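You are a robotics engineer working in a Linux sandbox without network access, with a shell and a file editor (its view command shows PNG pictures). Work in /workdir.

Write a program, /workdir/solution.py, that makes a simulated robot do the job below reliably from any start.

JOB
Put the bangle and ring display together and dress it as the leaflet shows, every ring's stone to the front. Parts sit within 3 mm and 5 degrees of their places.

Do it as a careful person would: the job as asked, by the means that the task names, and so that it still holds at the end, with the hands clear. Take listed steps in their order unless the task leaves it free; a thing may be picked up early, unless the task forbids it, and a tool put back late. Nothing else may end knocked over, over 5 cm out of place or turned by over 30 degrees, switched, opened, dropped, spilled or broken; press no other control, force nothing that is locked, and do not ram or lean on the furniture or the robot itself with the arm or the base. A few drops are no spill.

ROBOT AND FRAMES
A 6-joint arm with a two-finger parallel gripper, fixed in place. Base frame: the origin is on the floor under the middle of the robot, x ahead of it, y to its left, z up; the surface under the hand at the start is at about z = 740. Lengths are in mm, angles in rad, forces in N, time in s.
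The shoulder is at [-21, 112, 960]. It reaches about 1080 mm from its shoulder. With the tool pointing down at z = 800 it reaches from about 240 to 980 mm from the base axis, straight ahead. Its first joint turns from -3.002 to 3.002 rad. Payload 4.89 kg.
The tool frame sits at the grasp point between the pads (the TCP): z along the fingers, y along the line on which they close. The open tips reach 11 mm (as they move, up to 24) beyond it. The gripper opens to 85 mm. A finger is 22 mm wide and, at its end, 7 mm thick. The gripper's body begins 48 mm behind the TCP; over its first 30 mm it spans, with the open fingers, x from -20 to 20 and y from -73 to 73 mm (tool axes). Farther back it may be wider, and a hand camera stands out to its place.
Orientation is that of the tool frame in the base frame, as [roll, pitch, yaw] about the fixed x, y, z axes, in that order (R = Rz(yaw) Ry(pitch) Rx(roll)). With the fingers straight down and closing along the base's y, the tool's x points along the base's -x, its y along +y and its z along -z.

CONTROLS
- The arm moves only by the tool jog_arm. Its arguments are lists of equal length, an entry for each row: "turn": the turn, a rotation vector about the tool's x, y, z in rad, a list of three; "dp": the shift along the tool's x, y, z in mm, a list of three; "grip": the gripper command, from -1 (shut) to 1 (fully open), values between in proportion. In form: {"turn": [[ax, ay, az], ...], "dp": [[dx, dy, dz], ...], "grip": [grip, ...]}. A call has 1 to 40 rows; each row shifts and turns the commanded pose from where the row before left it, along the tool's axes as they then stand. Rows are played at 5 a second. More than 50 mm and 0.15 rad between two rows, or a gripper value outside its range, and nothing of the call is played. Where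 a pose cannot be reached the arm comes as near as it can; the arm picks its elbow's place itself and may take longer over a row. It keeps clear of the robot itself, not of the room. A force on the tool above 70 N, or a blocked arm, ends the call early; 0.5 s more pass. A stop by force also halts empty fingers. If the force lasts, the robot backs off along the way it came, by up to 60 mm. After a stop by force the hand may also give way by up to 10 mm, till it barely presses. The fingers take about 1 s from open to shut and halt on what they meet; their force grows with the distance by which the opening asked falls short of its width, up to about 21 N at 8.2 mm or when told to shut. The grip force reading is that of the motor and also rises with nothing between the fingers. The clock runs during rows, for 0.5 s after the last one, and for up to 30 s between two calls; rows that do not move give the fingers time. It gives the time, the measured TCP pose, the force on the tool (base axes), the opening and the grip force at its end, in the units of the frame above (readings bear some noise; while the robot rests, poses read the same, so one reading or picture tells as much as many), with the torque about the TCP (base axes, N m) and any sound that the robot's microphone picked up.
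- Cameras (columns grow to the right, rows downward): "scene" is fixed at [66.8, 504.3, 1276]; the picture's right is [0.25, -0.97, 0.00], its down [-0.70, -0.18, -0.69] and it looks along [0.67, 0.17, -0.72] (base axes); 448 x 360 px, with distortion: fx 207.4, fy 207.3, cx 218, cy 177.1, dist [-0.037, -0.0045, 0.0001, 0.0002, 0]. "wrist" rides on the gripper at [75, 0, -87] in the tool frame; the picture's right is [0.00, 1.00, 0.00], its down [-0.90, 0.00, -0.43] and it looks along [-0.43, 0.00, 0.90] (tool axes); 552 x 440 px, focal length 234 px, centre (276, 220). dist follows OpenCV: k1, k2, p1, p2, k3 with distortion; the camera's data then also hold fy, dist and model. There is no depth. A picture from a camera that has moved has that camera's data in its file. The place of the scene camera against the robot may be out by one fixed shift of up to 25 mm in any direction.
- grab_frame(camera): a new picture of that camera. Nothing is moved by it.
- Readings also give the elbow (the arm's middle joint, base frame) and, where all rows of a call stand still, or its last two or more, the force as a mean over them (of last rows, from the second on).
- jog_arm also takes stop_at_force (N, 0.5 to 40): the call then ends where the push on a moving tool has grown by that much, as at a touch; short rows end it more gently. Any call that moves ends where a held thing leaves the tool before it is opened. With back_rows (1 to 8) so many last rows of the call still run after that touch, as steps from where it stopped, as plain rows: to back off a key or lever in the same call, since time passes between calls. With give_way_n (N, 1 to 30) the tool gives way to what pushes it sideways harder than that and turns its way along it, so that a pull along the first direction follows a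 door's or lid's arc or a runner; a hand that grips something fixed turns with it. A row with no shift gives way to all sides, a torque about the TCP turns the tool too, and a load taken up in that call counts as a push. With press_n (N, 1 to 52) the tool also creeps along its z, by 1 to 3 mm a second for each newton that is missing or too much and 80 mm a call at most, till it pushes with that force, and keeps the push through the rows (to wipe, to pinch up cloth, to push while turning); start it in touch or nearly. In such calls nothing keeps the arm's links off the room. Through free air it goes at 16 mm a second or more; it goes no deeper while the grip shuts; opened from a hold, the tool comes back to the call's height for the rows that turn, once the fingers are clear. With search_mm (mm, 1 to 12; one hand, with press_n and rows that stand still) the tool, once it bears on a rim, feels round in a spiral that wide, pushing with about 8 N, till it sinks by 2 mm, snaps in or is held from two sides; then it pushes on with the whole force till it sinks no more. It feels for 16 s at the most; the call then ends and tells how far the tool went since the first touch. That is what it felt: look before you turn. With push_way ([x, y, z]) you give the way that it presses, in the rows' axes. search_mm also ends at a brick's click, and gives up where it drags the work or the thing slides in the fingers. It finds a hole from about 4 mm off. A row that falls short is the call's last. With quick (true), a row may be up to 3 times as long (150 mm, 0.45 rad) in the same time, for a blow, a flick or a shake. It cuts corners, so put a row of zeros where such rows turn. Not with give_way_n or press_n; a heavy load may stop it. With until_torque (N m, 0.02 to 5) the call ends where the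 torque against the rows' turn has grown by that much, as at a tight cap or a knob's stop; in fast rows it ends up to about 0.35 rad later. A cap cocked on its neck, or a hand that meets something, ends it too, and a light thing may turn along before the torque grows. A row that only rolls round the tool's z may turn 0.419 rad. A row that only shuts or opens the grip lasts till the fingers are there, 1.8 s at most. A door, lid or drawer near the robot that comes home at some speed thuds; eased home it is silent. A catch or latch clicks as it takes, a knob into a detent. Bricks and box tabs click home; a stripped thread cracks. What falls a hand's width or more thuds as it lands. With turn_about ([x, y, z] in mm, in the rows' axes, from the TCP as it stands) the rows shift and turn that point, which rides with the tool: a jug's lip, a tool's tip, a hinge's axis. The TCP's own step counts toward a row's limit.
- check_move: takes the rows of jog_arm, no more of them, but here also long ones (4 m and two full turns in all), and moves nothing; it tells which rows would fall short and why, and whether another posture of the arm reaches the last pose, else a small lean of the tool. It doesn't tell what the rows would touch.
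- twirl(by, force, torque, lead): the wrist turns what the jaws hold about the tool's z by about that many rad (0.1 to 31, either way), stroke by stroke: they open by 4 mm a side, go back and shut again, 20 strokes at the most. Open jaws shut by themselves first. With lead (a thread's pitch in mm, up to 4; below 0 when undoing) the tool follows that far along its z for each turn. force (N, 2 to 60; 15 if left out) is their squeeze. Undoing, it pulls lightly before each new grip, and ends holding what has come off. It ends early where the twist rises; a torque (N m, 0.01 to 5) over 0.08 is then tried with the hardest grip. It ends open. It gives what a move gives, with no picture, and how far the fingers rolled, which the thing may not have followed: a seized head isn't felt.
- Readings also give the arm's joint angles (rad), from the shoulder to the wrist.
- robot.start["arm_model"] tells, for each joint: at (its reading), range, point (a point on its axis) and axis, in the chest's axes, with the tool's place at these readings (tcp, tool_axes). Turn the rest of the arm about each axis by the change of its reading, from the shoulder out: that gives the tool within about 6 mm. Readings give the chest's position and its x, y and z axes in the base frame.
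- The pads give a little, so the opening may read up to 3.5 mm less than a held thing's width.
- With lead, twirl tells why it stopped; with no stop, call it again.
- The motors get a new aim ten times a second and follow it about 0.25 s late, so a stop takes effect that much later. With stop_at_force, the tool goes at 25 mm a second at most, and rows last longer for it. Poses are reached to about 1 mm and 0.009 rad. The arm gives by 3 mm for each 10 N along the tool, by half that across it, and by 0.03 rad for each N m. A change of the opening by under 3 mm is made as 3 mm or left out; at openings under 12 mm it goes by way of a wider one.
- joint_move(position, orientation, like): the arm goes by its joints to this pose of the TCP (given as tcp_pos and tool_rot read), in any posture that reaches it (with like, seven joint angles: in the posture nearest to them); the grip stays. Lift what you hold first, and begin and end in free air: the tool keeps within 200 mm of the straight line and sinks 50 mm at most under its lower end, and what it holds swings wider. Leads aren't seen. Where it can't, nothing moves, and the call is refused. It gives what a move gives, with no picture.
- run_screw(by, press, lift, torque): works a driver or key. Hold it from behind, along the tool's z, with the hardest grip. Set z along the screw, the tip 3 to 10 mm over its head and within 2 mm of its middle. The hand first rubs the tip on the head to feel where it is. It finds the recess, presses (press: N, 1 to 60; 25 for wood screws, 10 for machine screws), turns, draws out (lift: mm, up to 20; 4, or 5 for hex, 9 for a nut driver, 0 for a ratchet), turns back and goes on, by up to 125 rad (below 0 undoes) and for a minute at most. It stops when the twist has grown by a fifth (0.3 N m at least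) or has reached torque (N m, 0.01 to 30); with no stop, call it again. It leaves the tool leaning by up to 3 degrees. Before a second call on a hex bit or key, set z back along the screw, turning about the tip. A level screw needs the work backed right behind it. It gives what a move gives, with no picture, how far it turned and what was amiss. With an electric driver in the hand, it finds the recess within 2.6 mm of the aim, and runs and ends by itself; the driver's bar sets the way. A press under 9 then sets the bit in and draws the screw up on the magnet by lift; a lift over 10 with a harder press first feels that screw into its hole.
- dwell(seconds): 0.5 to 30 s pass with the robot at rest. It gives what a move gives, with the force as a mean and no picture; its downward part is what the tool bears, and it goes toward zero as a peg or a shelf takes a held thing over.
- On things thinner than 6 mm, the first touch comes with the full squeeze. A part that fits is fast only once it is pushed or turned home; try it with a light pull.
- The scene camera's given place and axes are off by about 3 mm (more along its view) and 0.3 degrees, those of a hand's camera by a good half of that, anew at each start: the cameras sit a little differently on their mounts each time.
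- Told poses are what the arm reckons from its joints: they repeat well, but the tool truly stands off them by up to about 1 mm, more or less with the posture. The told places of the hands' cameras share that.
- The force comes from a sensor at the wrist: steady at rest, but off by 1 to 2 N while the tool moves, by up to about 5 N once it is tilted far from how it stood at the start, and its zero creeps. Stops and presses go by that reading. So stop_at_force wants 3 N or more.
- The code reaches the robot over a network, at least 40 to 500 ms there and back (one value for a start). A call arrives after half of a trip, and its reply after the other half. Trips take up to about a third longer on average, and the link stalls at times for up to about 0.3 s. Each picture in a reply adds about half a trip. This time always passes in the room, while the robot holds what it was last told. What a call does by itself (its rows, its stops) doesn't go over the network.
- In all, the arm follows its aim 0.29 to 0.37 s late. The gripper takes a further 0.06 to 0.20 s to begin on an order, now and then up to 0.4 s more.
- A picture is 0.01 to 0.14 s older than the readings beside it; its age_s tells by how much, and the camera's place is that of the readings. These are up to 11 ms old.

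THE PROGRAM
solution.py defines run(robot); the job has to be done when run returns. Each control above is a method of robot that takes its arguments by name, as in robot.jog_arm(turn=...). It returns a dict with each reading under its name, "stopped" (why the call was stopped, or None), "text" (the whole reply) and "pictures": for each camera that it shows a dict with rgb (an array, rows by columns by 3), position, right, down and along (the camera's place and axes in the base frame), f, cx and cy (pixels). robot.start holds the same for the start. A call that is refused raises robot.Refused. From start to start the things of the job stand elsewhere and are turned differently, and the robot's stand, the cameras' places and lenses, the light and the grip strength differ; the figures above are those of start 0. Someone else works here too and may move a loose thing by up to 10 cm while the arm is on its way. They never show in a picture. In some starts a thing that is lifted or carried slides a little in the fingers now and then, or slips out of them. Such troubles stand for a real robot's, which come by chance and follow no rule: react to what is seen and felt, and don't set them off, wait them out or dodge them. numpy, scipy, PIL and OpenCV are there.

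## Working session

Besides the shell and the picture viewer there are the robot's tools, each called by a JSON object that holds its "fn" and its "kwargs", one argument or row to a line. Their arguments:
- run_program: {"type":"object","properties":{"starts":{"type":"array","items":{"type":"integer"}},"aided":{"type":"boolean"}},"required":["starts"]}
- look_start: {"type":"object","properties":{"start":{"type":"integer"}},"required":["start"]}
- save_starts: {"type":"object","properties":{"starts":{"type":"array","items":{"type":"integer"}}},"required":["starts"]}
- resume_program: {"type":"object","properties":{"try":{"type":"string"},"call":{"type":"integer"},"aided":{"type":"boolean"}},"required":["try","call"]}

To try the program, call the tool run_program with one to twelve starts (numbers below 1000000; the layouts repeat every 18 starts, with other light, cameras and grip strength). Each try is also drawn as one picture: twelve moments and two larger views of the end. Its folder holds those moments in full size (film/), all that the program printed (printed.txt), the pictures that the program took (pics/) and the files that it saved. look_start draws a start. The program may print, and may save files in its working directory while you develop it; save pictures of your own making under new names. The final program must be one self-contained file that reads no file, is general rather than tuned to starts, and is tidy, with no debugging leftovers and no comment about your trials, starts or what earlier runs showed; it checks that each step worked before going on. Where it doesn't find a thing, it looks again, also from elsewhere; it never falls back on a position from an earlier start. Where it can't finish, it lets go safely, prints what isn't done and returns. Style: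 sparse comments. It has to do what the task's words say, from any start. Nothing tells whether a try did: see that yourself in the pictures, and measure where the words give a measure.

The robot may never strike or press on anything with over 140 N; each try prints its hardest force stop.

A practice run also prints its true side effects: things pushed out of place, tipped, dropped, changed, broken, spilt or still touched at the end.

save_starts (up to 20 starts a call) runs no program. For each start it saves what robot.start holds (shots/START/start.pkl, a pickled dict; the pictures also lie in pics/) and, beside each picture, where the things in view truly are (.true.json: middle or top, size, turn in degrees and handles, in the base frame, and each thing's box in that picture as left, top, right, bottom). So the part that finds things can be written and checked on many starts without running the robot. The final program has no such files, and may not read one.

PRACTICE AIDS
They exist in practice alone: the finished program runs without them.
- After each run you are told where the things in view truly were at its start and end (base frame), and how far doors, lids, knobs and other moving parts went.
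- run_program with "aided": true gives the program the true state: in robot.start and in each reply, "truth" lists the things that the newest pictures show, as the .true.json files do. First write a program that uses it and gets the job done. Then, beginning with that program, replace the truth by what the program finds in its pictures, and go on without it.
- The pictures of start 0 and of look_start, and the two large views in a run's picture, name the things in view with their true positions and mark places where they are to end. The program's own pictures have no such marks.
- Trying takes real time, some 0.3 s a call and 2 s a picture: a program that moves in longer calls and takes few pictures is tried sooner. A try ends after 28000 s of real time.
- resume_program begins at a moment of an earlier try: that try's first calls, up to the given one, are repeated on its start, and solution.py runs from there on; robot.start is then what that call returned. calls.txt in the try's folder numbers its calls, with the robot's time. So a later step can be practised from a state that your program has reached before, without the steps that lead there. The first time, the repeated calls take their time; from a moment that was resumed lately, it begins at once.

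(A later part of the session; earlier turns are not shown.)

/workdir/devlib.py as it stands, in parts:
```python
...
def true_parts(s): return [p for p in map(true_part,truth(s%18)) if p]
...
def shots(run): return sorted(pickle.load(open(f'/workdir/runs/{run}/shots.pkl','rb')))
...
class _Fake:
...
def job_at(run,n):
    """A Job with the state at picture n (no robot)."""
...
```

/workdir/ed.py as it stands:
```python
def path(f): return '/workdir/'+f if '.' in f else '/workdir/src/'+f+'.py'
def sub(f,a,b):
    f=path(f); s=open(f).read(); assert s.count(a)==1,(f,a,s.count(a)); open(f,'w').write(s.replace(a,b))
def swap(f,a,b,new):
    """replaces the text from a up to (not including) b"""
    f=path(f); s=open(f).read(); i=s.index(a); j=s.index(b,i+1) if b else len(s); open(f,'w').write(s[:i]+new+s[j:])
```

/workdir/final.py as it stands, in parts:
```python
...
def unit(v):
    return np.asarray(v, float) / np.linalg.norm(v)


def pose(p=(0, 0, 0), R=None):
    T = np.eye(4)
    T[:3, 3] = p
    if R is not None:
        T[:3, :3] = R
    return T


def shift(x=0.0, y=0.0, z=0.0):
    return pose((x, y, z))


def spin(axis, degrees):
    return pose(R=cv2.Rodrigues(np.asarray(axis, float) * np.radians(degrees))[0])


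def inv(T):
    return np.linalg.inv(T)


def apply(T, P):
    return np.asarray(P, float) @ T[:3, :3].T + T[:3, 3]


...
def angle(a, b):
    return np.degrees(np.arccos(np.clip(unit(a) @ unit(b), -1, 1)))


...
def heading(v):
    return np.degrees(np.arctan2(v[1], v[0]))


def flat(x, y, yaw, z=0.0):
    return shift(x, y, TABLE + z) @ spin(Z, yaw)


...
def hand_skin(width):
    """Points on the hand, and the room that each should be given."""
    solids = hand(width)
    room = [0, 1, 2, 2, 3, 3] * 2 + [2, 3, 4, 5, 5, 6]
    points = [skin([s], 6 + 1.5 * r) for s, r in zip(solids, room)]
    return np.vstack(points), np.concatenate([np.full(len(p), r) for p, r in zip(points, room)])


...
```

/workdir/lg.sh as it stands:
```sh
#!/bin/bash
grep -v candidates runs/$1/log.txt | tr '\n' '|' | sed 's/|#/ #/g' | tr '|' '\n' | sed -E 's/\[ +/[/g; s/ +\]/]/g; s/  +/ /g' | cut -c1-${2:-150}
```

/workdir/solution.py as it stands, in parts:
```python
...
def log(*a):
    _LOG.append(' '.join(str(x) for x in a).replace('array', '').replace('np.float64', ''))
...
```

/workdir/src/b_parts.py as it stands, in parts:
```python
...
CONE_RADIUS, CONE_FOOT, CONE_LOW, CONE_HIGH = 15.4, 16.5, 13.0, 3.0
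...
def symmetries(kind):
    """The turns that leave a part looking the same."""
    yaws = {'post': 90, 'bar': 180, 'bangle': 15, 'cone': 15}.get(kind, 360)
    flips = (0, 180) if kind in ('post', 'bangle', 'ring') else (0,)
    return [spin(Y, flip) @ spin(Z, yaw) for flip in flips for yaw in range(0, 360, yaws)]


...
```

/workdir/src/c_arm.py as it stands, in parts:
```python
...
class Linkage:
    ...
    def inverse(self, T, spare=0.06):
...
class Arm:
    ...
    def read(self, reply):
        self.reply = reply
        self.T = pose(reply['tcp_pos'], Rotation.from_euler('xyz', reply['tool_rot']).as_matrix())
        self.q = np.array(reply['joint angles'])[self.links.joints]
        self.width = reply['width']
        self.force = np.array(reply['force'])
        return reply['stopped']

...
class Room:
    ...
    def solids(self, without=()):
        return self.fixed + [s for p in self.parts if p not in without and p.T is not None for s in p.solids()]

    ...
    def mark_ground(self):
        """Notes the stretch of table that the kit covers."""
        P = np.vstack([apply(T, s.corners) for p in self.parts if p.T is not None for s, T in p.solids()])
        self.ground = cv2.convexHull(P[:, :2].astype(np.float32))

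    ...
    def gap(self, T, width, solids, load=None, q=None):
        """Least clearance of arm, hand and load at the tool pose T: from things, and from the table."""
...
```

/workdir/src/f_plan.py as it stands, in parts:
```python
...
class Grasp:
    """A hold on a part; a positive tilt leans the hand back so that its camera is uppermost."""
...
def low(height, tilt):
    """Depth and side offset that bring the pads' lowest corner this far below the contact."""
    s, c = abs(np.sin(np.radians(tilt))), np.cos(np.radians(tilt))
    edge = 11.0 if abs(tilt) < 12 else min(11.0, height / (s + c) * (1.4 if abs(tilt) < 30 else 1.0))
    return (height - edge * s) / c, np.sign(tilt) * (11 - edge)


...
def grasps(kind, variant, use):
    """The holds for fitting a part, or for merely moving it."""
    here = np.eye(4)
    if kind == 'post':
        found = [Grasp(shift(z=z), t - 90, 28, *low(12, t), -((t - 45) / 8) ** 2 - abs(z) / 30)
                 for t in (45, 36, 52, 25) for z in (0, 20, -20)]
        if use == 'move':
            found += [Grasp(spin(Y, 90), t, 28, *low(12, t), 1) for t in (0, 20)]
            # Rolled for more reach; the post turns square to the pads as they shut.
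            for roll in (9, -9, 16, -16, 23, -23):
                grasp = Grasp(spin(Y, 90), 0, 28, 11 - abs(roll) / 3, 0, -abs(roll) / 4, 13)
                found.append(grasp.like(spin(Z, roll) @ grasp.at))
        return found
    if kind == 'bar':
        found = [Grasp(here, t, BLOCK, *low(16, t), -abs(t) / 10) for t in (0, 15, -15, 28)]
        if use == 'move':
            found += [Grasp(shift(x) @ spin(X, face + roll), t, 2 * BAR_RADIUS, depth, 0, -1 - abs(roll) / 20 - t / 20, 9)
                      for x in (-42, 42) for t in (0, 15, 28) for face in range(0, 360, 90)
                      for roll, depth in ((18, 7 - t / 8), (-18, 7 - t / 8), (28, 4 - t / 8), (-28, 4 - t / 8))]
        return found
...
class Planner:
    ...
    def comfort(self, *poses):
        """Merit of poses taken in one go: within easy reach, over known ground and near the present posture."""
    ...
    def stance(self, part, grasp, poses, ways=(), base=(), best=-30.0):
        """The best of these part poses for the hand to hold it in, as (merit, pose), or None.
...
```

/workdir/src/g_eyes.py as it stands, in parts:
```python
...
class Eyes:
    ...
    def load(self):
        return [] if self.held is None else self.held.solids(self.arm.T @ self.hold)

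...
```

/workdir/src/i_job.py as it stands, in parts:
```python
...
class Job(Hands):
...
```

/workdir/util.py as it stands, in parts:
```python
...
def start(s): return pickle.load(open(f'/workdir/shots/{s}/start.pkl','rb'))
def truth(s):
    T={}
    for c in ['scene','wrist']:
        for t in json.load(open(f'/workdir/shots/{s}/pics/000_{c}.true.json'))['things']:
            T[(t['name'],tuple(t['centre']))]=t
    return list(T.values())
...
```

{"fn": "run_program", "kwargs": {
  "starts": [45,46,43,53],
  "aided": true
}}

```text
start 45: the program ran to its end; ended at 1001 s after 499 calls; force stops 0; side effects: none; picture: runs/042_start45/film.png
truly, at the start (base frame, mm): display board middle [301.0, 543.0, 761.0], turned -47.0 degrees; square post middle [160.0, 775.0, 754.0], turned 63.0 degrees; bangle bar middle [443.0, 764.0, 763.0], turned 116.0 degrees; jade bangle middle [572.0, 467.0, 747.0], turned -56.0 degrees; gilt bangle middle [592.0, 300.0, 747.0], turned -54.0 degrees; carnelian bangle middle [659.0, 378.0, 747.0], turned -35.0 degrees; lapis bangle middle [501.0, 379.0, 747.0], turned 158.0 degrees; short ring cone middle [37.0, 851.0, 766.0], turned -97.0 degrees; orange enamel ring middle [438.0, 156.0, 744.0], turned 176.0 degrees; medium ring cone middle [161.0, 881.0, 774.0], turned -35.0 degrees; blue enamel ring middle [285.0, 342.0, 744.0], turned -118.0 degrees; tall ring cone middle [88.0, 546.0, 782.0], turned -72.0 degrees; purple enamel ring middle [460.0, 599.0, 744.0], turned 19.0 degrees; medium ring cone middle [312.0, 895.0, 774.0], turned 24.0 degrees; green enamel ring middle [377.0, 330.0, 744.0], turned -45.0 degrees; short ring cone middle [406.0, 632.0, 766.0], turned 40.0 degrees
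truly, at the end (base frame, mm): display board middle [301.0, 543.0, 761.0], turned -47.0 degrees; square post middle [338.0, 577.0, 830.0], turned 133.0 degrees; bangle bar middle [338.0, 576.0, 913.0], turned 132.0 degrees; jade bangle middle [273.0, 647.0, 902.0], turned -138.0 degrees; gilt bangle middle [301.0, 617.0, 903.0], turned -137.0 degrees; carnelian bangle middle [374.0, 536.0, 903.0], turned -138.0 degrees; lapis bangle middle [403.0, 505.0, 902.0], turned 42.0 degrees; short ring cone middle [341.0, 428.0, 796.0], turned -144.0 degrees; orange enamel ring middle [187.0, 590.0, 804.0], turned -47.0 degrees; medium ring cone middle [303.0, 468.0, 804.0], turned -96.0 degrees; blue enamel ring middle [225.0, 549.0, 810.0], turned -47.0 degrees; tall ring cone middle [265.0, 510.0, 812.0], turned 121.0 degrees; purple enamel ring middle [263.0, 507.0, 817.0], turned -47.0 degrees; medium ring cone middle [228.0, 551.0, 804.0], turned 6.0 degrees; green enamel ring middle [301.0, 466.0, 810.0], turned -48.0 degrees; short ring cone middle [189.0, 593.0, 796.0], turned 82.0 degrees
done 1000.6

start 46: the program ran to its end; ended at 1062 s after 542 calls; force stops 0; side effects: none; picture: runs/042_start46/film.png
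truly, at the start (base frame, mm): display board middle [357.0, 320.0, 761.0], turned -125.0 degrees; square post middle [234.0, 688.0, 754.0], turned 39.0 degrees; bangle bar middle [362.0, 748.0, 763.0], turned 138.0 degrees; jade bangle middle [694.0, 385.0, 747.0], turned -43.0 degrees; gilt bangle middle [690.0, 230.0, 747.0], turned -48.0 degrees; carnelian bangle middle [798.0, 288.0, 747.0], turned 2.0 degrees; lapis bangle middle [614.0, 309.0, 747.0], turned -33.0 degrees; short ring cone middle [447.0, 507.0, 766.0], turned -49.0 degrees; orange enamel ring middle [728.0, 128.0, 744.0], turned -58.0 degrees; medium ring cone middle [170.0, 546.0, 774.0], turned 104.0 degrees; blue enamel ring middle [527.0, 252.0, 744.0], turned -6.0 degrees; tall ring cone middle [89.0, 634.0, 782.0], turned 50.0 degrees; purple enamel ring middle [584.0, 547.0, 744.0], turned 105.0 degrees; medium ring cone middle [266.0, 485.0, 774.0], turned -2.0 degrees; green enamel ring middle [557.0, 194.0, 744.0], turned -79.0 degrees; short ring cone middle [508.0, 522.0, 766.0], turned 111.0 degrees
truly, at the end (base frame, mm): display board middle [357.0, 319.0, 761.0], turned -125.0 degrees; square post middle [399.0, 291.0, 830.0], turned -35.0 degrees; bangle bar middle [399.0, 291.0, 913.0], turned 55.0 degrees; jade bangle middle [454.0, 370.0, 902.0], turned -35.0 degrees; gilt bangle middle [430.0, 335.0, 903.0], turned -34.0 degrees; carnelian bangle middle [368.0, 246.0, 903.0], turned 146.0 degrees; lapis bangle middle [343.0, 210.0, 902.0], turned 145.0 degrees; short ring cone middle [382.0, 439.0, 796.0], turned -9.0 degrees; orange enamel ring middle [379.0, 441.0, 804.0], turned -126.0 degrees; medium ring cone middle [286.0, 301.0, 804.0], turned -66.0 degrees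; blue enamel ring middle [347.0, 395.0, 810.0], turned -126.0 degrees; tall ring cone middle [318.0, 347.0, 812.0], turned -135.0 degrees; purple enamel ring middle [315.0, 349.0, 816.0], turned -125.0 degrees; medium ring cone middle [350.0, 393.0, 804.0], turned 174.0 degrees; green enamel ring middle [284.0, 303.0, 810.0], turned -125.0 degrees; short ring cone middle [254.0, 254.0, 796.0], turned -42.0 degrees
done 1061.9

start 43: the program ran to its end; ended at 1095 s after 559 calls; force stops 0; side effects: none; picture: runs/042_start43/film.png
truly, at the start (base frame, mm): display board middle [289.0, 412.0, 761.0], turned 43.0 degrees; square post middle [227.0, 634.0, 754.0], turned 74.0 degrees; bangle bar middle [459.0, 721.0, 763.0], turned 24.0 degrees; jade bangle middle [649.0, 464.0, 747.0], turned -30.0 degrees; gilt bangle middle [667.0, 289.0, 747.0], turned 6.0 degrees; carnelian bangle middle [764.0, 351.0, 747.0], turned -44.0 degrees; lapis bangle middle [533.0, 412.0, 747.0], turned -46.0 degrees; short ring cone middle [-27.0, 652.0, 766.0], turned 63.0 degrees; orange enamel ring middle [461.0, 213.0, 744.0], turned 153.0 degrees; medium ring cone middle [185.0, 764.0, 774.0], turned -168.0 degrees; blue enamel ring middle [486.0, 487.0, 744.0], turned -100.0 degrees; tall ring cone middle [191.0, 522.0, 782.0], turned -20.0 degrees; purple enamel ring middle [544.0, 618.0, 744.0], turned 55.0 degrees; medium ring cone middle [253.0, 841.0, 774.0], turned 105.0 degrees; green enamel ring middle [404.0, 242.0, 744.0], turned -80.0 degrees; short ring cone middle [25.0, 769.0, 766.0], turned 64.0 degrees
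truly, at the end (base frame, mm): display board middle [289.0, 412.0, 761.0], turned 43.0 degrees; square post middle [255.0, 449.0, 830.0], turned 133.0 degrees; bangle bar middle [256.0, 449.0, 913.0], turned -137.0 degrees; jade bangle middle [185.0, 383.0, 902.0], turned -47.0 degrees; gilt bangle middle [216.0, 411.0, 903.0], turned 133.0 degrees; carnelian bangle middle [295.0, 485.0, 903.0], turned 133.0 degrees; lapis bangle middle [326.0, 514.0, 903.0], turned 133.0 degrees; short ring cone middle [240.0, 301.0, 796.0], turned 17.0 degrees; orange enamel ring middle [243.0, 299.0, 804.0], turned 44.0 degrees; medium ring cone middle [281.0, 339.0, 804.0], turned 25.0 degrees; blue enamel ring middle [284.0, 337.0, 810.0], turned 43.0 degrees; tall ring cone middle [323.0, 377.0, 812.0], turned -143.0 degrees; purple enamel ring middle [325.0, 375.0, 817.0], turned 43.0 degrees; medium ring cone middle [363.0, 415.0, 804.0], turned -77.0 degrees; green enamel ring middle [366.0, 413.0, 810.0], turned 42.0 degrees; short ring cone middle [405.0, 454.0, 796.0], turned -132.0 degrees
gilt bangle: the gilt bangle is not where it was
done 1094.8

start 53: the program ran to its end; ended at 1174 s after 446 calls; force stops 0; side effects: none; picture: runs/042_start53/film.png
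truly, at the start (base frame, mm): display board middle [667.0, 294.0, 761.0], turned -90.0 degrees; square post middle [743.0, 588.0, 754.0], turned 21.0 degrees; bangle bar middle [891.0, 419.0, 763.0], turned -117.0 degrees; jade bangle middle [785.0, 68.0, 747.0], turned -114.0 degrees; gilt bangle middle [672.0, -44.0, 747.0], turned -90.0 degrees; carnelian bangle middle [787.0, -65.0, 747.0], turned -97.0 degrees; lapis bangle middle [663.0, 83.0, 747.0], turned -95.0 degrees; short ring cone middle [521.0, 223.0, 766.0], turned -104.0 degrees; orange enamel ring middle [524.0, -8.0, 744.0], turned -87.0 degrees; medium ring cone middle [430.0, 484.0, 774.0], turned -5.0 degrees; blue enamel ring middle [466.0, 179.0, 744.0], turned -128.0 degrees; tall ring cone middle [530.0, 506.0, 782.0], turned -100.0 degrees; purple enamel ring middle [802.0, 214.0, 744.0], turned -7.0 degrees; medium ring cone middle [932.0, 631.0, 774.0], turned -149.0 degrees; green enamel ring middle [507.0, 127.0, 744.0], turned -112.0 degrees; short ring cone middle [547.0, 641.0, 766.0], turned 49.0 degrees
truly, at the end (base frame, mm): display board middle [664.0, 291.0, 761.0], turned -90.0 degrees; square post middle [714.0, 291.0, 830.0], turned 90.0 degrees; bangle bar middle [714.0, 291.0, 913.0], turned -90.0 degrees; jade bangle middle [714.0, 388.0, 903.0], turned 180.0 degrees; gilt bangle middle [714.0, 347.0, 902.0], turned 180.0 degrees; carnelian bangle middle [714.0, 237.0, 902.0], turned -180.0 degrees; lapis bangle middle [714.0, 194.0, 903.0], turned 0.0 degrees; short ring cone middle [616.0, 404.0, 796.0], turned -43.0 degrees; orange enamel ring middle [524.0, -8.0, 744.0], turned -87.0 degrees; medium ring cone middle [616.0, 347.0, 804.0], turned -155.0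 degrees; blue enamel ring middle [466.0, 179.0, 744.0], turned -128.0 degrees; tall ring cone middle [616.0, 292.0, 812.0], turned 95.0 degrees; medium ring cone middle [932.0, 631.0, 774.0], turned -149.0 degrees; green enamel ring middle [507.0, 127.0, 744.0], turned -112.0 degrees; short ring cone middle [547.0, 641.0, 766.0], turned 49.0 degrees; pink enamel ring middle [567.0, 56.0, 744.0], turned -86.0 degrees
medium cone: no grasp suits the medium cone
medium cone: no grasp suits the medium cone
medium cone: no grasp suits the medium cone
medium cone: no grasp suits the medium cone
medium cone: no grasp suits the medium cone
medium cone: no grasp suits the medium cone
medium cone: no grasp suits the medium cone
medium cone: no grasp suits the medium cone
medium cone: no grasp suits the medium cone
medium cone: no grasp suits the medium cone
medium cone: no grasp suits the medium cone
medium cone: no grasp suits the medium cone
Stopping: the medium cone could not be put in its place.
Not done: medium cone, short cone, orange ring, blue ring, purple ring, green ring, pink ring
```

```bash
cd /workdir && for s in 45 46 43; do ./lg.sh 042_start$s 700 | grep -E "FINAL" | sed 's/.*shc(.*orr/orr/'; ./lg.sh 042_start$s 60 | grep centred | tr '\n' ' '; echo; done; ./lg.sh 042_start53 170 | grep -E "take|shove|TROUBLE|FIND|REPLY|BARRED|stand|pick" | head -50; ./lg.sh 021_start17 150 | grep -E "take|pick .* cone"; python - <<'E'
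from devlib import *
for s in (17,):
    print([ (t['name'],t['centre']) for t in truth(s) if 'cone' in t['name']]); print(start(s)['arm_model'])
E
sed -n 1,78p src/c_arm.py
```

```text
orr(-0.1 0.6 0.0 y0 t1) blr(-0.2 0.4 -0.4 y0 t0) pur(0.4 -0.4 0.2 y0 t0) grr(0.3 -0.6 -0.4 y-1 t0)
 centred [-1.8 0.18]  centred [-0.26 -0.2]  centred [-1.16 -1.4]  centred [-1.15 -1.06]  centred [-1.43 -0.92] 
orr(-0.6 -0.1 0.0 y-1 t0) blr(-0.5 0.1 -0.4 y-1 t0) pur(-0.5 0.3 -0.8 y0 t3) grr(-1.0 1.3 -0.4 y0 t0) pir(0.4 1.2 0.0 y0 t0)
 centred [-0.88 0.49]  centred [-1.96 0.28]  centred [-1.98 0.82]  centred [-0.53 0.09]  centred [-0.69 -0.56] 
orr(1.3 0.6 0.0 y1 t1) blr(1.2 0.5 -0.4 y0 t0) pur(1.1 0.3 0.2 y0 t0) grr(1.0 0.1 -0.4 y-1 t0)
 centred [-0.71 -0.34]  centred [0.49 -0.93]  centred [0.77 -1.13]  centred [-1.04 0.47]  centred [-0.22 0.44] 
pick post 22.7 tilt 45 45 #59
pick bar 22.1 tilt 15 15 #82
 stand [0.78 0.76 0.03 0.78 0.76 0.01] [-0.92 0.67] [0.09] #98
pick gilt bangle 22.8 tilt 50 42 #110
pick gilt bangle 11.7 tilt 15 15 #130
pick gilt bangle 12.0 tilt 4 0 #134
pick red bangle 22.9 tilt 45 47 #153
pick red bangle 11.7 tilt 15 15 #175
pick green bangle 22.4 tilt 45 52 #194
pick green bangle 11.7 tilt 15 15 #216
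pick green bangle 12.0 tilt 2 0 #220
pick green bangle 11.7 tilt 15 15 #241
pick blue bangle 23.4 tilt 45 47 #260
pick blue bangle 11.7 tilt 15 15 #281
pick short cone 23.7 tilt 28 28 #301
pick medium cone 23.4 tilt 28 28 #323
pick tall cone 23.4 tilt 28 28 #345
 take medium cone -60.0 24 23.7
TROUBLE medium cone no grasp suits the medium cone
FIND medium cone [932.93 632.73 740.] #367 #370 #372
 take medium cone -60.0 24 24.0
TROUBLE medium cone no grasp suits the medium cone
 shove medium cone [(-506, ([360., -17., 8., -55., -3.]), None)]
FIND medium cone [931.96 633.04 740.] #375 #378 #380
 take medium cone -60.0 24 24.0
TROUBLE medium cone no grasp suits the medium cone
 shove medium cone [(-505, ([344., 205., 7., -54., -10.]), None)]
FIND medium cone [932.14 632.97 740.] #383 #386 #388
 take medium cone -60.0 24 24.0
TROUBLE medium cone no grasp suits the medium cone
 shove medium cone [(-507, ([19., 183., 7., -54., 11.]), None)]
FIND medium cone [931.97 633.07 740.] #391 #394 #396
 take medium cone -60.0 24 24.0
TROUBLE medium cone no grasp suits the medium cone
 shove medium cone [(-505, ([38., 86., 4., -53., 7.]), None)]
FIND medium cone [932.18 633.18 740.] #399 #402 #404
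 take medium cone -60.0 24 24.0
TROUBLE medium cone no grasp suits the medium cone
 shove medium cone [(-505, ([13., 114., 4., -53., 3.]), None)]
FIND medium cone [932.14 633.27 740.] #407 #410 #412
 take medium cone -60.0 24 24.0
TROUBLE medium cone no grasp suits the medium cone
 shove medium cone [(-506, ([30., 258., 5., -53., 2.]), None)]
FIND medium cone [932.26 633.12 740.] #415 #418 #420
 take medium cone -60.0 24 24.0
TROUBLE medium cone no grasp suits the medium cone
 shove medium cone [(-506, ([366., -20., 5., -54., -6.]), None)]
FIND medium cone [932.51 633.64 740.] #423 #426 #428
 take medium cone -60.0 24 24.0
TROUBLE medium cone no grasp suits the medium cone
pick medium cone 9.5 tilt 51 51 #49
pick short cone 23.8 tilt 28 28 #326
pick medium cone 23.4 tilt 28 28 #347
pick tall cone 23.4 tilt 28 28 #369
pick medium cone 23.7 tilt 28 28 #391
pick short cone 23.4 tilt 28 28 #413
[('short ring cone', [521.0, 223.0, 766.0]), ('medium ring cone', [430.0, 484.0, 774.0]), ('tall ring cone', [530.0, 506.0, 782.0]), ('medium ring cone', [932.0, 631.0, 774.0]), ('short ring cone', [547.0, 641.0, 766.0])]
{'at': [0.35797, 0.16354, 0.0, 1.66312, 1.82649, 1.57324, 0.35587], 'range': [[-2.96706, 2.96706], [-1.65806, 1.95477], [0.0, 0.0], [0.03491, 2.86234], [-1.15192, 4.76475], [-2.96706, 2.96706], [-3.05433, 3.05433]], 'point': [[60.0, 0.0, 0.0], [11.7, 129.3, 0.0], [11.7, 129.3, 0.0], [122.4, 30.8, 419.3], [477.6, 163.7, 320.1], [433.1, 282.6, 320.1], [526.8, 317.4, 220.1]], 'axis': [[0.0, 0.0, 1.0], [-0.3504, 0.9366, 0.0], [0.0, 0.0, 0.0], [-0.3504, 0.9366, 0.0], [0.3504, -0.9366, 0.0], [-0.9366, -0.3504, 0.0002], [0.0006, -0.0024, -1.0]], 'slides': [False, False, False, False, False, False, False], 'tcp': [526.9, 317.1, 78.0], 'tool_axes': [[-1.0, -0.002, -0.0006], [-0.002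, 1.0, -0.0024], [0.0006, -0.0024, -1.0]]}


# ---------------------------------------------------------------- the arm

class Linkage:
    """Kinematics of the six joints, elbow up and wrist unflipped."""

    def __init__(self, start):
        model = start['arm_model']
        self.joints = [i for i, (low, high) in enumerate(model['range']) if high > low]
        self.low, self.high = np.array(model['range'])[self.joints].T
        P, axes = (np.array(model[key])[self.joints] for key in ('point', 'axis'))
        self.base = P[0] + start['chest position']
        self.upper, self.fore = (np.linalg.norm(np.cross(P[i + 1] - P[i], axes[1])) for i in (1, 2))
        self.side = (P[4] - P[0]) @ axes[1]
        self.wrist = abs((P[5] - P[3]) @ axes[4])
        self.length = abs((model['tcp'] - P[4]) @ axes[5])

    def chain(self, q):
        e = np.array([np.cos(q[0]), np.sin(q[0]), 0])
        n = np.array([-e[1], e[0], 0])
        elbow = self.base + self.upper * (e * np.sin(q[1]) + Z * np.cos(q[1]))
        knuckle = elbow + self.fore * (e * np.sin(q[1] + q[2]) + Z * np.cos(q[1] + q[2]))
        rise = q[3] - q[1] - q[2]
        u = e * np.cos(rise) + Z * np.sin(rise)
        z = (e * np.sin(rise) - Z * np.cos(rise)) * np.sin(q[4]) + n * np.cos(q[4])
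        return n, u, z, elbow, knuckle, knuckle + self.side * n + self.wrist * u

    def forward(self, q):
        _, u, z, _, _, wrist = self.chain(q)
        x = -u * np.cos(q[5]) - np.cross(z, u) * np.sin(q[5])
        return pose(wrist + self.length * z, np.array([x, np.cross(z, x), z]).T)

    def inverse(self, T, spare=0.06):
        x, z = T[:3, 0], T[:3, 2]
        w = T[:3, 3] - self.length * z - self.base
        r = np.hypot(w[0], w[1])
        if r < self.side + 40:
            return None
        pan = np.arctan2(w[1], w[0]) - np.arcsin(self.side / r)
        e = np.array([np.cos(pan), np.sin(pan), 0])
        n = np.array([-e[1], e[0], 0])
        if abs(z @ n) > 0.95:
            return None
        u = unit(np.cross(z, n))
        a, b = (w - self.wrist * u) @ e, (w - self.wrist * u)[2]
        c = (a * a + b * b - self.upper ** 2 - self.fore ** 2) / (2 * self.upper * self.fore)
        if abs(c) > 1 or u @ e < -0.3:
            return None
        elbow = np.arccos(c)
        lift = np.arctan2(a, b) - np.arctan2(self.fore * np.sin(elbow), self.upper + self.fore * c)
        q = np.array([pan, lift, elbow, lift + elbow + np.arctan2(u[2], u @ e), np.arccos(z @ n),
                      np.arctan2(-x @ np.cross(z, u), -x @ u)])
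        return q if np.all((q > self.low + spare) & (q < self.high - spare)) else None

    @staticmethod
    def mast_room(q):
        """How much farther the upper arm may lean back before it meets the mast behind the robot."""
        return q[1] - np.interp(q[0], (-2.1, -1.7, 0.1, 0.5, 0.9, 1.2, 1.5, 1.8, 2.1, 2.4),
                                (0.4, -0.6, -0.6, -0.34, -0.26, -0.23, -0.14, -0.05, 0.07, 0.3))

    def spheres(self, q):
        """Centres and radii that cover the upper arm and forearm, and the wrist."""
        n, u, z, elbow, knuckle, wrist = self.chain(q)

        def string(*runs):
            P = [np.linspace(a, b, count) for a, b, count, _ in runs]
            return np.vstack(P), np.concatenate([np.full(count, r) for _, _, count, r in runs])

        corner = knuckle + self.side * n
        inner = string((self.base - 150 * Z, self.base + 20 * Z, 4, 75),
                       (self.base + 138 * n, elbow + 138 * n, 11, 62),
                       (elbow - 20 * n, elbow + 138 * n, 4, 62))
        forearm = string((elbow, knuckle, 13, 46))
        outer = string((knuckle - 25 * n, corner, 6, 47), (corner - 25 * u, wrist, 5, 47),
                       (wrist - 25 * z, wrist + 70 * z, 4, 44))
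        return inner, forearm, outer
```

View /workdir/runs/042_start53/film.png

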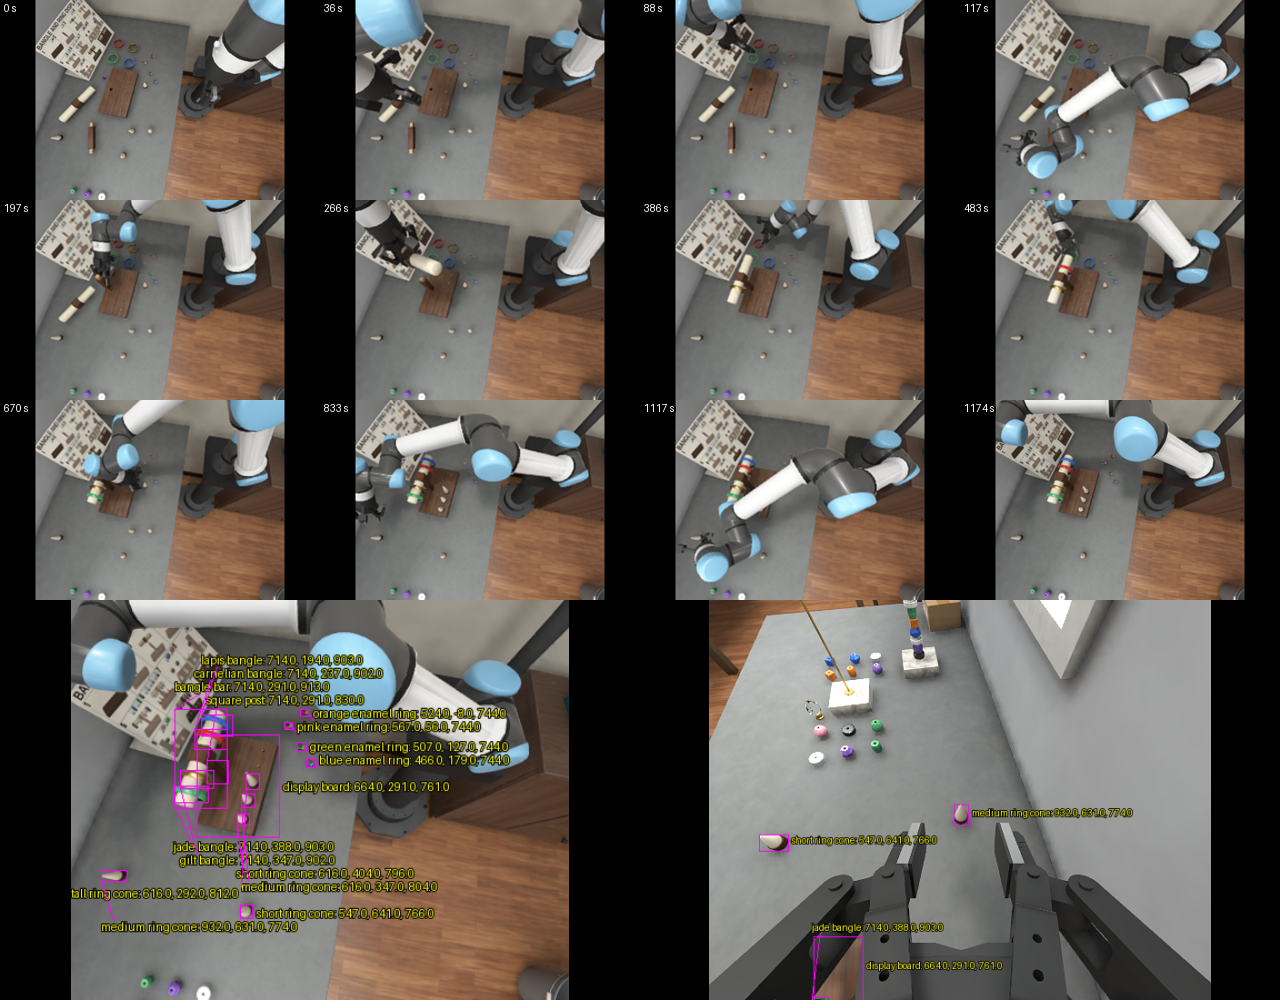

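```bash
cd /workdir && grep -n "wall\|front" runs/042_start53/log.txt | head -8; cat > t_far.py <<'E'
from devlib import *
import json
J,v,r=job_at('042_start53',372)
print([ (w[:2,3].round(),heading(w[:3,0]).round()) for w in J.room.walls])
p=J.cones[3]; p.T=flat(932,632,0)
print(J.arm.links.base, 'ground',np.array(J.room.ground).reshape(-1,2).round().tolist())
for g in grasps('cone','medium','move')[:6]:
    res=[]
    for S in symmetries('cone'):
        T=p.T@S@g.at
        qs=[J.arm.links.inverse(W) for W in (T,T@shift(z=-60),shift(z=25)@T)]
        if all(q is not None for q in qs):
            res.append((round(heading(T[:3,2])),round(qs[0][2],2),J.planner.comfort(T,T@shift(z=-60),shift(z=25)@T),np.round(J.room.gap(T,g.opening,J.room.solids((p,))),1)))
    print(round(angle(g.at[:3,2],-Z)),res[:6])
print(open('runs/042_start53/calls.txt').read()[:300])
for run in ('042_start53','021_start17'):
    S=pickle.load(open(f'runs/{run}/shots.pkl','rb')); print(run,json.load(open(f'runs/{run}/pics/000_wrist.json')).get('position'))
E
python t_far.py; sed -n 173,203p src/c_arm.py
```

```text
5: front -180.10307392247984 370.0 0.23
24: wall 90 645.0 0.22
25: wall 180 435.0 0.24
26: wall 270 650.0 0.04
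59: wall 90 640.0 0.22
60: wall 180 435.0 0.26
61: wall 270 565.0 0.04
[(array([ 667., -320.]), np.float64(-90.0)), (array([1078.,  295.]), np.float64(-0.0))]
[6.0e+01 1.0e-01 9.6e+02] ground [[1061.0, 244.0], [948.0, 636.0], [947.0, 639.0], [946.0, 641.0], [944.0, 644.0], [941.0, 646.0], [939.0, 647.0], [936.0, 648.0], [724.0, 670.0], [723.0, 670.0], [547.0, 658.0], [544.0, 658.0], [541.0, 657.0], [538.0, 655.0], [536.0, 653.0], [534.0, 651.0], [419.0, 494.0], [418.0, 492.0], [417.0, 489.0], [417.0, 486.0], [417.0, 483.0], [454.0, 186.0], [454.0, 185.0], [455.0, 182.0], [510.0, -9.0], [511.0, -10.0], [511.0, -12.0], [513.0, -13.0], [515.0, -14.0], [659.0, -78.0], [857.0, -161.0], [1006.0, -175.0], [1022.0, -177.0]]
28 []
36 []
44 []
51 [(45, np.float64(0.15), np.float64(-6.406090807703766), array([-52.6,   2.7]))]
58 [(45, np.float64(0.24), np.float64(-5.791591609694361), array([-49.5, -11.2]))]
45 []
1 1.2 s jog_arm
2 1.9 s check_move
3 6.4 s jog_arm
4 6.6 s grab_frame
5 10.8 s jog_arm
6 11.1 s grab_frame
7 15.2 s jog_arm
8 15.4 s grab_frame
9 19.7 s jog_arm
10 19.9 s grab_frame
11 28.8 s jog_arm
12 29.1 s grab_frame
13 35.7 s jog_arm
14 35.9 s grab_frame
15 47.7 s jog_arm
16 47.9 s grab_frame
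1
042_start53 [204.8, 330.0, 1182.1]
021_start17 [450.9, 316.8, 1125.1]
    @staticmethod
    def unlike(a, b):
        return np.linalg.norm((a - b) * (1, 1, 1, 0.4, 0.4, 0.2))

    def bar(self, q, now):
        """Rules out the postures round q, but not the present one."""
        self.barred.append((q, min(0.25, 0.8 * self.unlike(q, now))))

    def leeway(self, q):
        """How far a posture is from the mast and from those that are ruled out."""
        return min([self.links.mast_room(q)] + [self.unlike(q, centre) - radius for centre, radius in self.barred])

    def allows(self, q, spare=0.0):
        return q is not None and self.leeway(q) > spare

    def mark_ground(self):
        """Notes the stretch of table that the kit covers."""
        P = np.vstack([apply(T, s.corners) for p in self.parts if p.T is not None for s, T in p.solids()])
        self.ground = cv2.convexHull(P[:, :2].astype(np.float32))

    def on_ground(self, points):
        return all(cv2.pointPolygonTest(self.ground, (float(x), float(y)), True) > -40 for x, y, _ in points)

    def stray(self, points):
        """How far the points lie outside the space between the robot and the kit."""
        if self.ground is None:
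            return 0.0
        around = circle(300, 0, 8)[:, None, :2] + self.links.base[:2]
        fence = cv2.convexHull(np.vstack([self.ground, around]).astype(np.float32))
        return max(0.0, *(-cv2.pointPolygonTest(fence, (float(p[0]), float(p[1])), True) for p in points))
```

```bash
cd /workdir && cat > t_far.py <<'E'
from devlib import *
ns=shots('042_start53'); J,v,r=job_at('042_start53',57 if 57 in ns else [n for n in ns if n<60][-1])
p=J.cones[3]; print(p.T[:3,3])
out=unit(np.array([932-60,632,0.]))
for t,z in ((51,9),(53,12),(54,13.5),(55,15),(56,16),(58,20),(62,30),(66,36)):
    g=Grasp(shift(z=z),t,2*CONE_RADIUS,*low(7.2,t)); best=[]
    for yaw in np.arange(0,360,2.5):
        far=None
        for d in range(-20,60,2):
            T=pose(out*d)@flat(932,632,yaw)@g.at
            if J.planner.comfort(T,T@shift(z=-60),shift(z=25)@T) is None: break
            far=d,round(heading(T[:3,2])),T
        if far: best.append(far)
    best.sort(key=lambda b:-b[0]); T=best[0][2]
    P=apply(T,hand_skin(43)[0]); 
    print(t,z,[b[:2] for b in best[:7]],np.round(J.room.gap(T,g.opening,J.room.solids((p,))),1),'hand low',(P[:,2]-hand_skin(43)[1]).min().round(1)-740, 'self',np.round(J.room.gap(flat(932,632,0)@inv(pose(out*best[0][0])@flat(932,632,0))@T,31,p.solids(flat(932,632,0)))[0],1))
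E
python t_far.py
```

```text
[932.93176329 632.73260049 740.        ]
51 9 [(2, 40), (0, 42), (0, 45), (-2, 48), (-2, 50), (-4, 52), (-6, 55)] [6.4 2.7] hand low 2.7000000000000455 self 0.1
53 12 [(2, 42), (2, 45), (0, 48), (0, 50), (-2, 40), (-2, 52), (-4, 55)] [-2.7  5.7] hand low 5.7000000000000455 self 0.1
54 13.5 [(4, 42), (2, 45), (2, 48), (0, 50), (-2, 52), (-4, 55), (-6, 58)] [-5.9  7.2] hand low 7.2000000000000455 self 0.1
55 15 [(4, 42), (4, 45), (2, 48), (2, 50), (0, 52), (-2, 55), (-6, 58)] [-9.5  8.7] hand low 8.700000000000045 self 0.1
56 16 [(4, 42), (4, 45), (4, 48), (2, 50), (0, 53), (-2, 55), (-4, 58)] [-13.5   5.2] hand low 9.600000000000023 self 0.1
58 20 [(6, 42), (6, 45), (4, 48), (2, 50), (0, 53), (-2, 55), (-4, 58)] [-19.3  -0.8] hand low 13.600000000000023 self 0.2
62 30 [(6, 45), (6, 48), (4, 50), (2, 52), (0, 55), (-4, 58), (-6, 60)] [-31.9 -10.6] hand low 21.600000000000023 self 3.9
66 36 [(6, 45), (4, 48), (2, 50), (0, 52), (-2, 55), (-6, 58), (-8, 60)] [-46.4 -25.1] hand low 19.899999999999977 self 5.2
```

```bash
cd /workdir && PYTHONPATH=. python - <<'E'
from ed import *
sub('f_plan','''        if use == 'move':
            found += [Grasp(shift(z=9), t, 2 * CONE_RADIUS, 8, 0, -4)
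''','''        if use == 'move':
            # For more reach, the pads may take just the upper edge of the foot.
            found += [Grasp(spin(Z, yaw) @ shift(-back, 0, 9), t, 2 * CONE_RADIUS, *low(7.2, t), -3 - back / 2)
                      for back in (4, 8) for t in (46, 51) for yaw in (0, 5, -5)]
            found += [Grasp(shift(z=9), t, 2 * CONE_RADIUS, 8, 0, -4)
''')
E
cat > t_margin.py <<'E'
from devlib import *
import devlib,sys; devlib.log=lambda *a:None
W=pickle.load(open('walls.pkl','rb'))
for s in map(int,sys.argv[1:]):
    J=Job(devlib._Fake(s)); tp=true_parts(s); J.board.T=tp[0].T
    for q in tp[1:]:
        p=next(p for p in J.kit if p.T is None and p.kind==q.kind and p.variant==q.variant); p.T=q.T
    J.room.walls=W.get(s,[]); J.room.mark_ground(); base=J.arm.links.base; out=[]
    for p in J.kit:
        if p.T is None: continue
        r=np.linalg.norm((p.T[:3,3]-base)[:2])
        if r<860: continue
        T0=p.T; d=unit((T0[:3,3]-base)*(1,1,0)); m=None
        for extra in (0,3,6,10,20,40,70,100):
            p.T=pose(d*extra)@T0
            if not any(J.planner.stance(p,g,[p.T@S for S in symmetries(p.kind)],[25*Z]) for g in grasps(p.kind,p.variant,'move')): break
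            m=extra
        p.T=T0; out.append(f'{p} r{r:.0f} +{m}')
    print(s,out,flush=True)
E
(python t_margin.py 0 1 2 3 4 5 6 7 8 > a.txt 2>&1 & python t_margin.py 9 10 11 12 13 14 15 16 17 > b.txt 2>&1; wait); cat a.txt b.txt
```

```text
0 ['medium cone r900 +100']
1 ['bar r895 +100']
2 ['bar r881 +100', 'tall cone r876 +100']
3 ['medium cone r881 +100']
4 ['bar r999 +40', 'red bangle r972 +70', 'green bangle r885 +100', 'purple ring r871 +100']
5 []
6 ['bar r968 +100', 'short cone r913 +100']
7 ['medium cone r863 +100']
8 ['bar r1020 +10']
9 ['medium cone r887 +100', 'medium cone r930 +100']
10 []
11 ['bar r980 +70', 'red bangle r861 +100', 'tall cone r902 +100']
12 ['post r927 +100', 'bar r1016 +20', 'red bangle r939 +100', 'green bangle r921 +100', 'tall cone r945 +20', 'purple ring r925 +100']
13 ['post r929 +70', 'bar r1044 +40', 'red bangle r918 +100', 'green bangle r888 +100']
14 ['bar r971 +70', 'red bangle r905 +100', 'green bangle r892 +100', 'short cone r902 +100']
15 ['bar r936 +100']
16 ['short cone r880 +100', 'medium cone r881 +100']
17 ['post r901 +100', 'bar r931 +100', 'medium cone r1076 +10']
```

```bash
cd /workdir && cat build.sh && ./build.sh && cp final.py solution.py && python -c "import ast;ast.parse(open('/workdir/solution.py').read());print('ok')"; grep -c "log(\|truth\|pickle" solution.py; ls runs/037_start36 runs/037_start36/film; rm -rf runs/00* runs/01*/pics
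```

```text
#!/bin/bash
# final file: src without the log lines
cat src/*.py | grep -v -E '^\s*log\(' > final.py && python - <<'P'
import ast,re,collections
s=open('final.py').read(); t=ast.parse(s)
names=collections.Counter(re.findall(r'[A-Za-z_]\w*',s))
defs=[n.name for n in ast.walk(t) if isinstance(n,(ast.FunctionDef,ast.ClassDef))]+[x.id for n in t.body if isinstance(n,ast.Assign) for a in n.targets for x in ast.walk(a) if isinstance(x,ast.Name)]
print('unused:',[d for d in defs if names[d]<2 and not d.startswith('__')])
for f in ast.walk(t):
    if isinstance(f,ast.FunctionDef):
        st={n.id for n in ast.walk(f) if isinstance(n,ast.Name) and isinstance(n.ctx,ast.Store)}|{a.arg for a in f.args.args}
        ld={n.id for n in ast.walk(f) if isinstance(n,ast.Name) and isinstance(n.ctx,ast.Load)}
        if st-ld-{'_','self'}: print(f.name,st-ld-{'_','self'})
print(len(s.split('\n')),'lines; longest',max(map(len,s.split('\n'))),'; over 130:',sum(len(l)>130 for l in s.split('\n')),'; log' ,len(re.findall(r'(?<![.\w])log\(',s)))
P
unused: []
skin {'step'}
2495 lines; longest 128 ; over 130: 0 ; log 0
ok
3
runs/037_start36:
calls.txt
film
film.png
pics
printed.txt
solution.py

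runs/037_start36/film:
00_0s.png
01_53s.png
02_112s.png
03_145s.png
04_210s.png
05_293s.png
06_408s.png
07_565s.png
08_786s.png
09_923s.png
10_1079s.png
11_1242s.png
```

```bash
cd /workdir && ls && wc -l solution.py && cmp final.py solution.py && echo same
```

```text
__pycache__
a.txt
aim.npy
b.txt
bar_e.npy
base.py
brief.py
build.sh
devlib.py
drops.py
e1.py
e10.py
e11.py
e12.py
e13.py
e14.py
e15.py
e16.py
e2.py
e3.py
e4.py
e5.py
e6.py
e7.py
e8.py
e9.py
ed.py
final.py
h_aided.py
h_corr.py
h_drop.py
h_full.py
h_log.py
h_off.py
h_rings.py
h_s2.py
h_survey.py
held.py
leaf.pkl
lg.sh
mkresume.py
mont.py
pics
rect.py
runs
shots
solution.py
src
src_old1
src_old2
src_old3
src_old4
src_old5
src_old6
src_old7
src_old8
src_old9
start0
t_acc.py
t_aim.py
t_aim2.py
t_al.py
t_al2.py
t_bang.py
t_bar.py
t_board.py
t_cal.py
t_cal2.py
t_cal3.py
t_cal4.py
t_col.py
t_cone.py
t_dim.py
t_edge.py
t_far.py
t_find.py
t_find2.py
t_fit.py
t_hand.py
t_hold.py
t_kin.py
t_leaf.py
t_map.py
t_margin.py
t_mem.py
t_mort.py
t_plan.py
t_ring.py
t_ring2.py
t_roll.py
t_round.py
t_round2.py
t_rs.py
t_search.py
t_shove.py
t_show.py
t_size.py
t_size2.py
t_size3.py
t_size4.py
t_size5.py
t_slips.py
t_stray.py
t_surv.py
t_tilt.py
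t_tilt2.py
t_tilt3.py
t_tilt4.py
t_tmp.py
t_v1.py
t_wall.py
util.py
v
walls.pkl
x_seat.py
2494 solution.py
same
```

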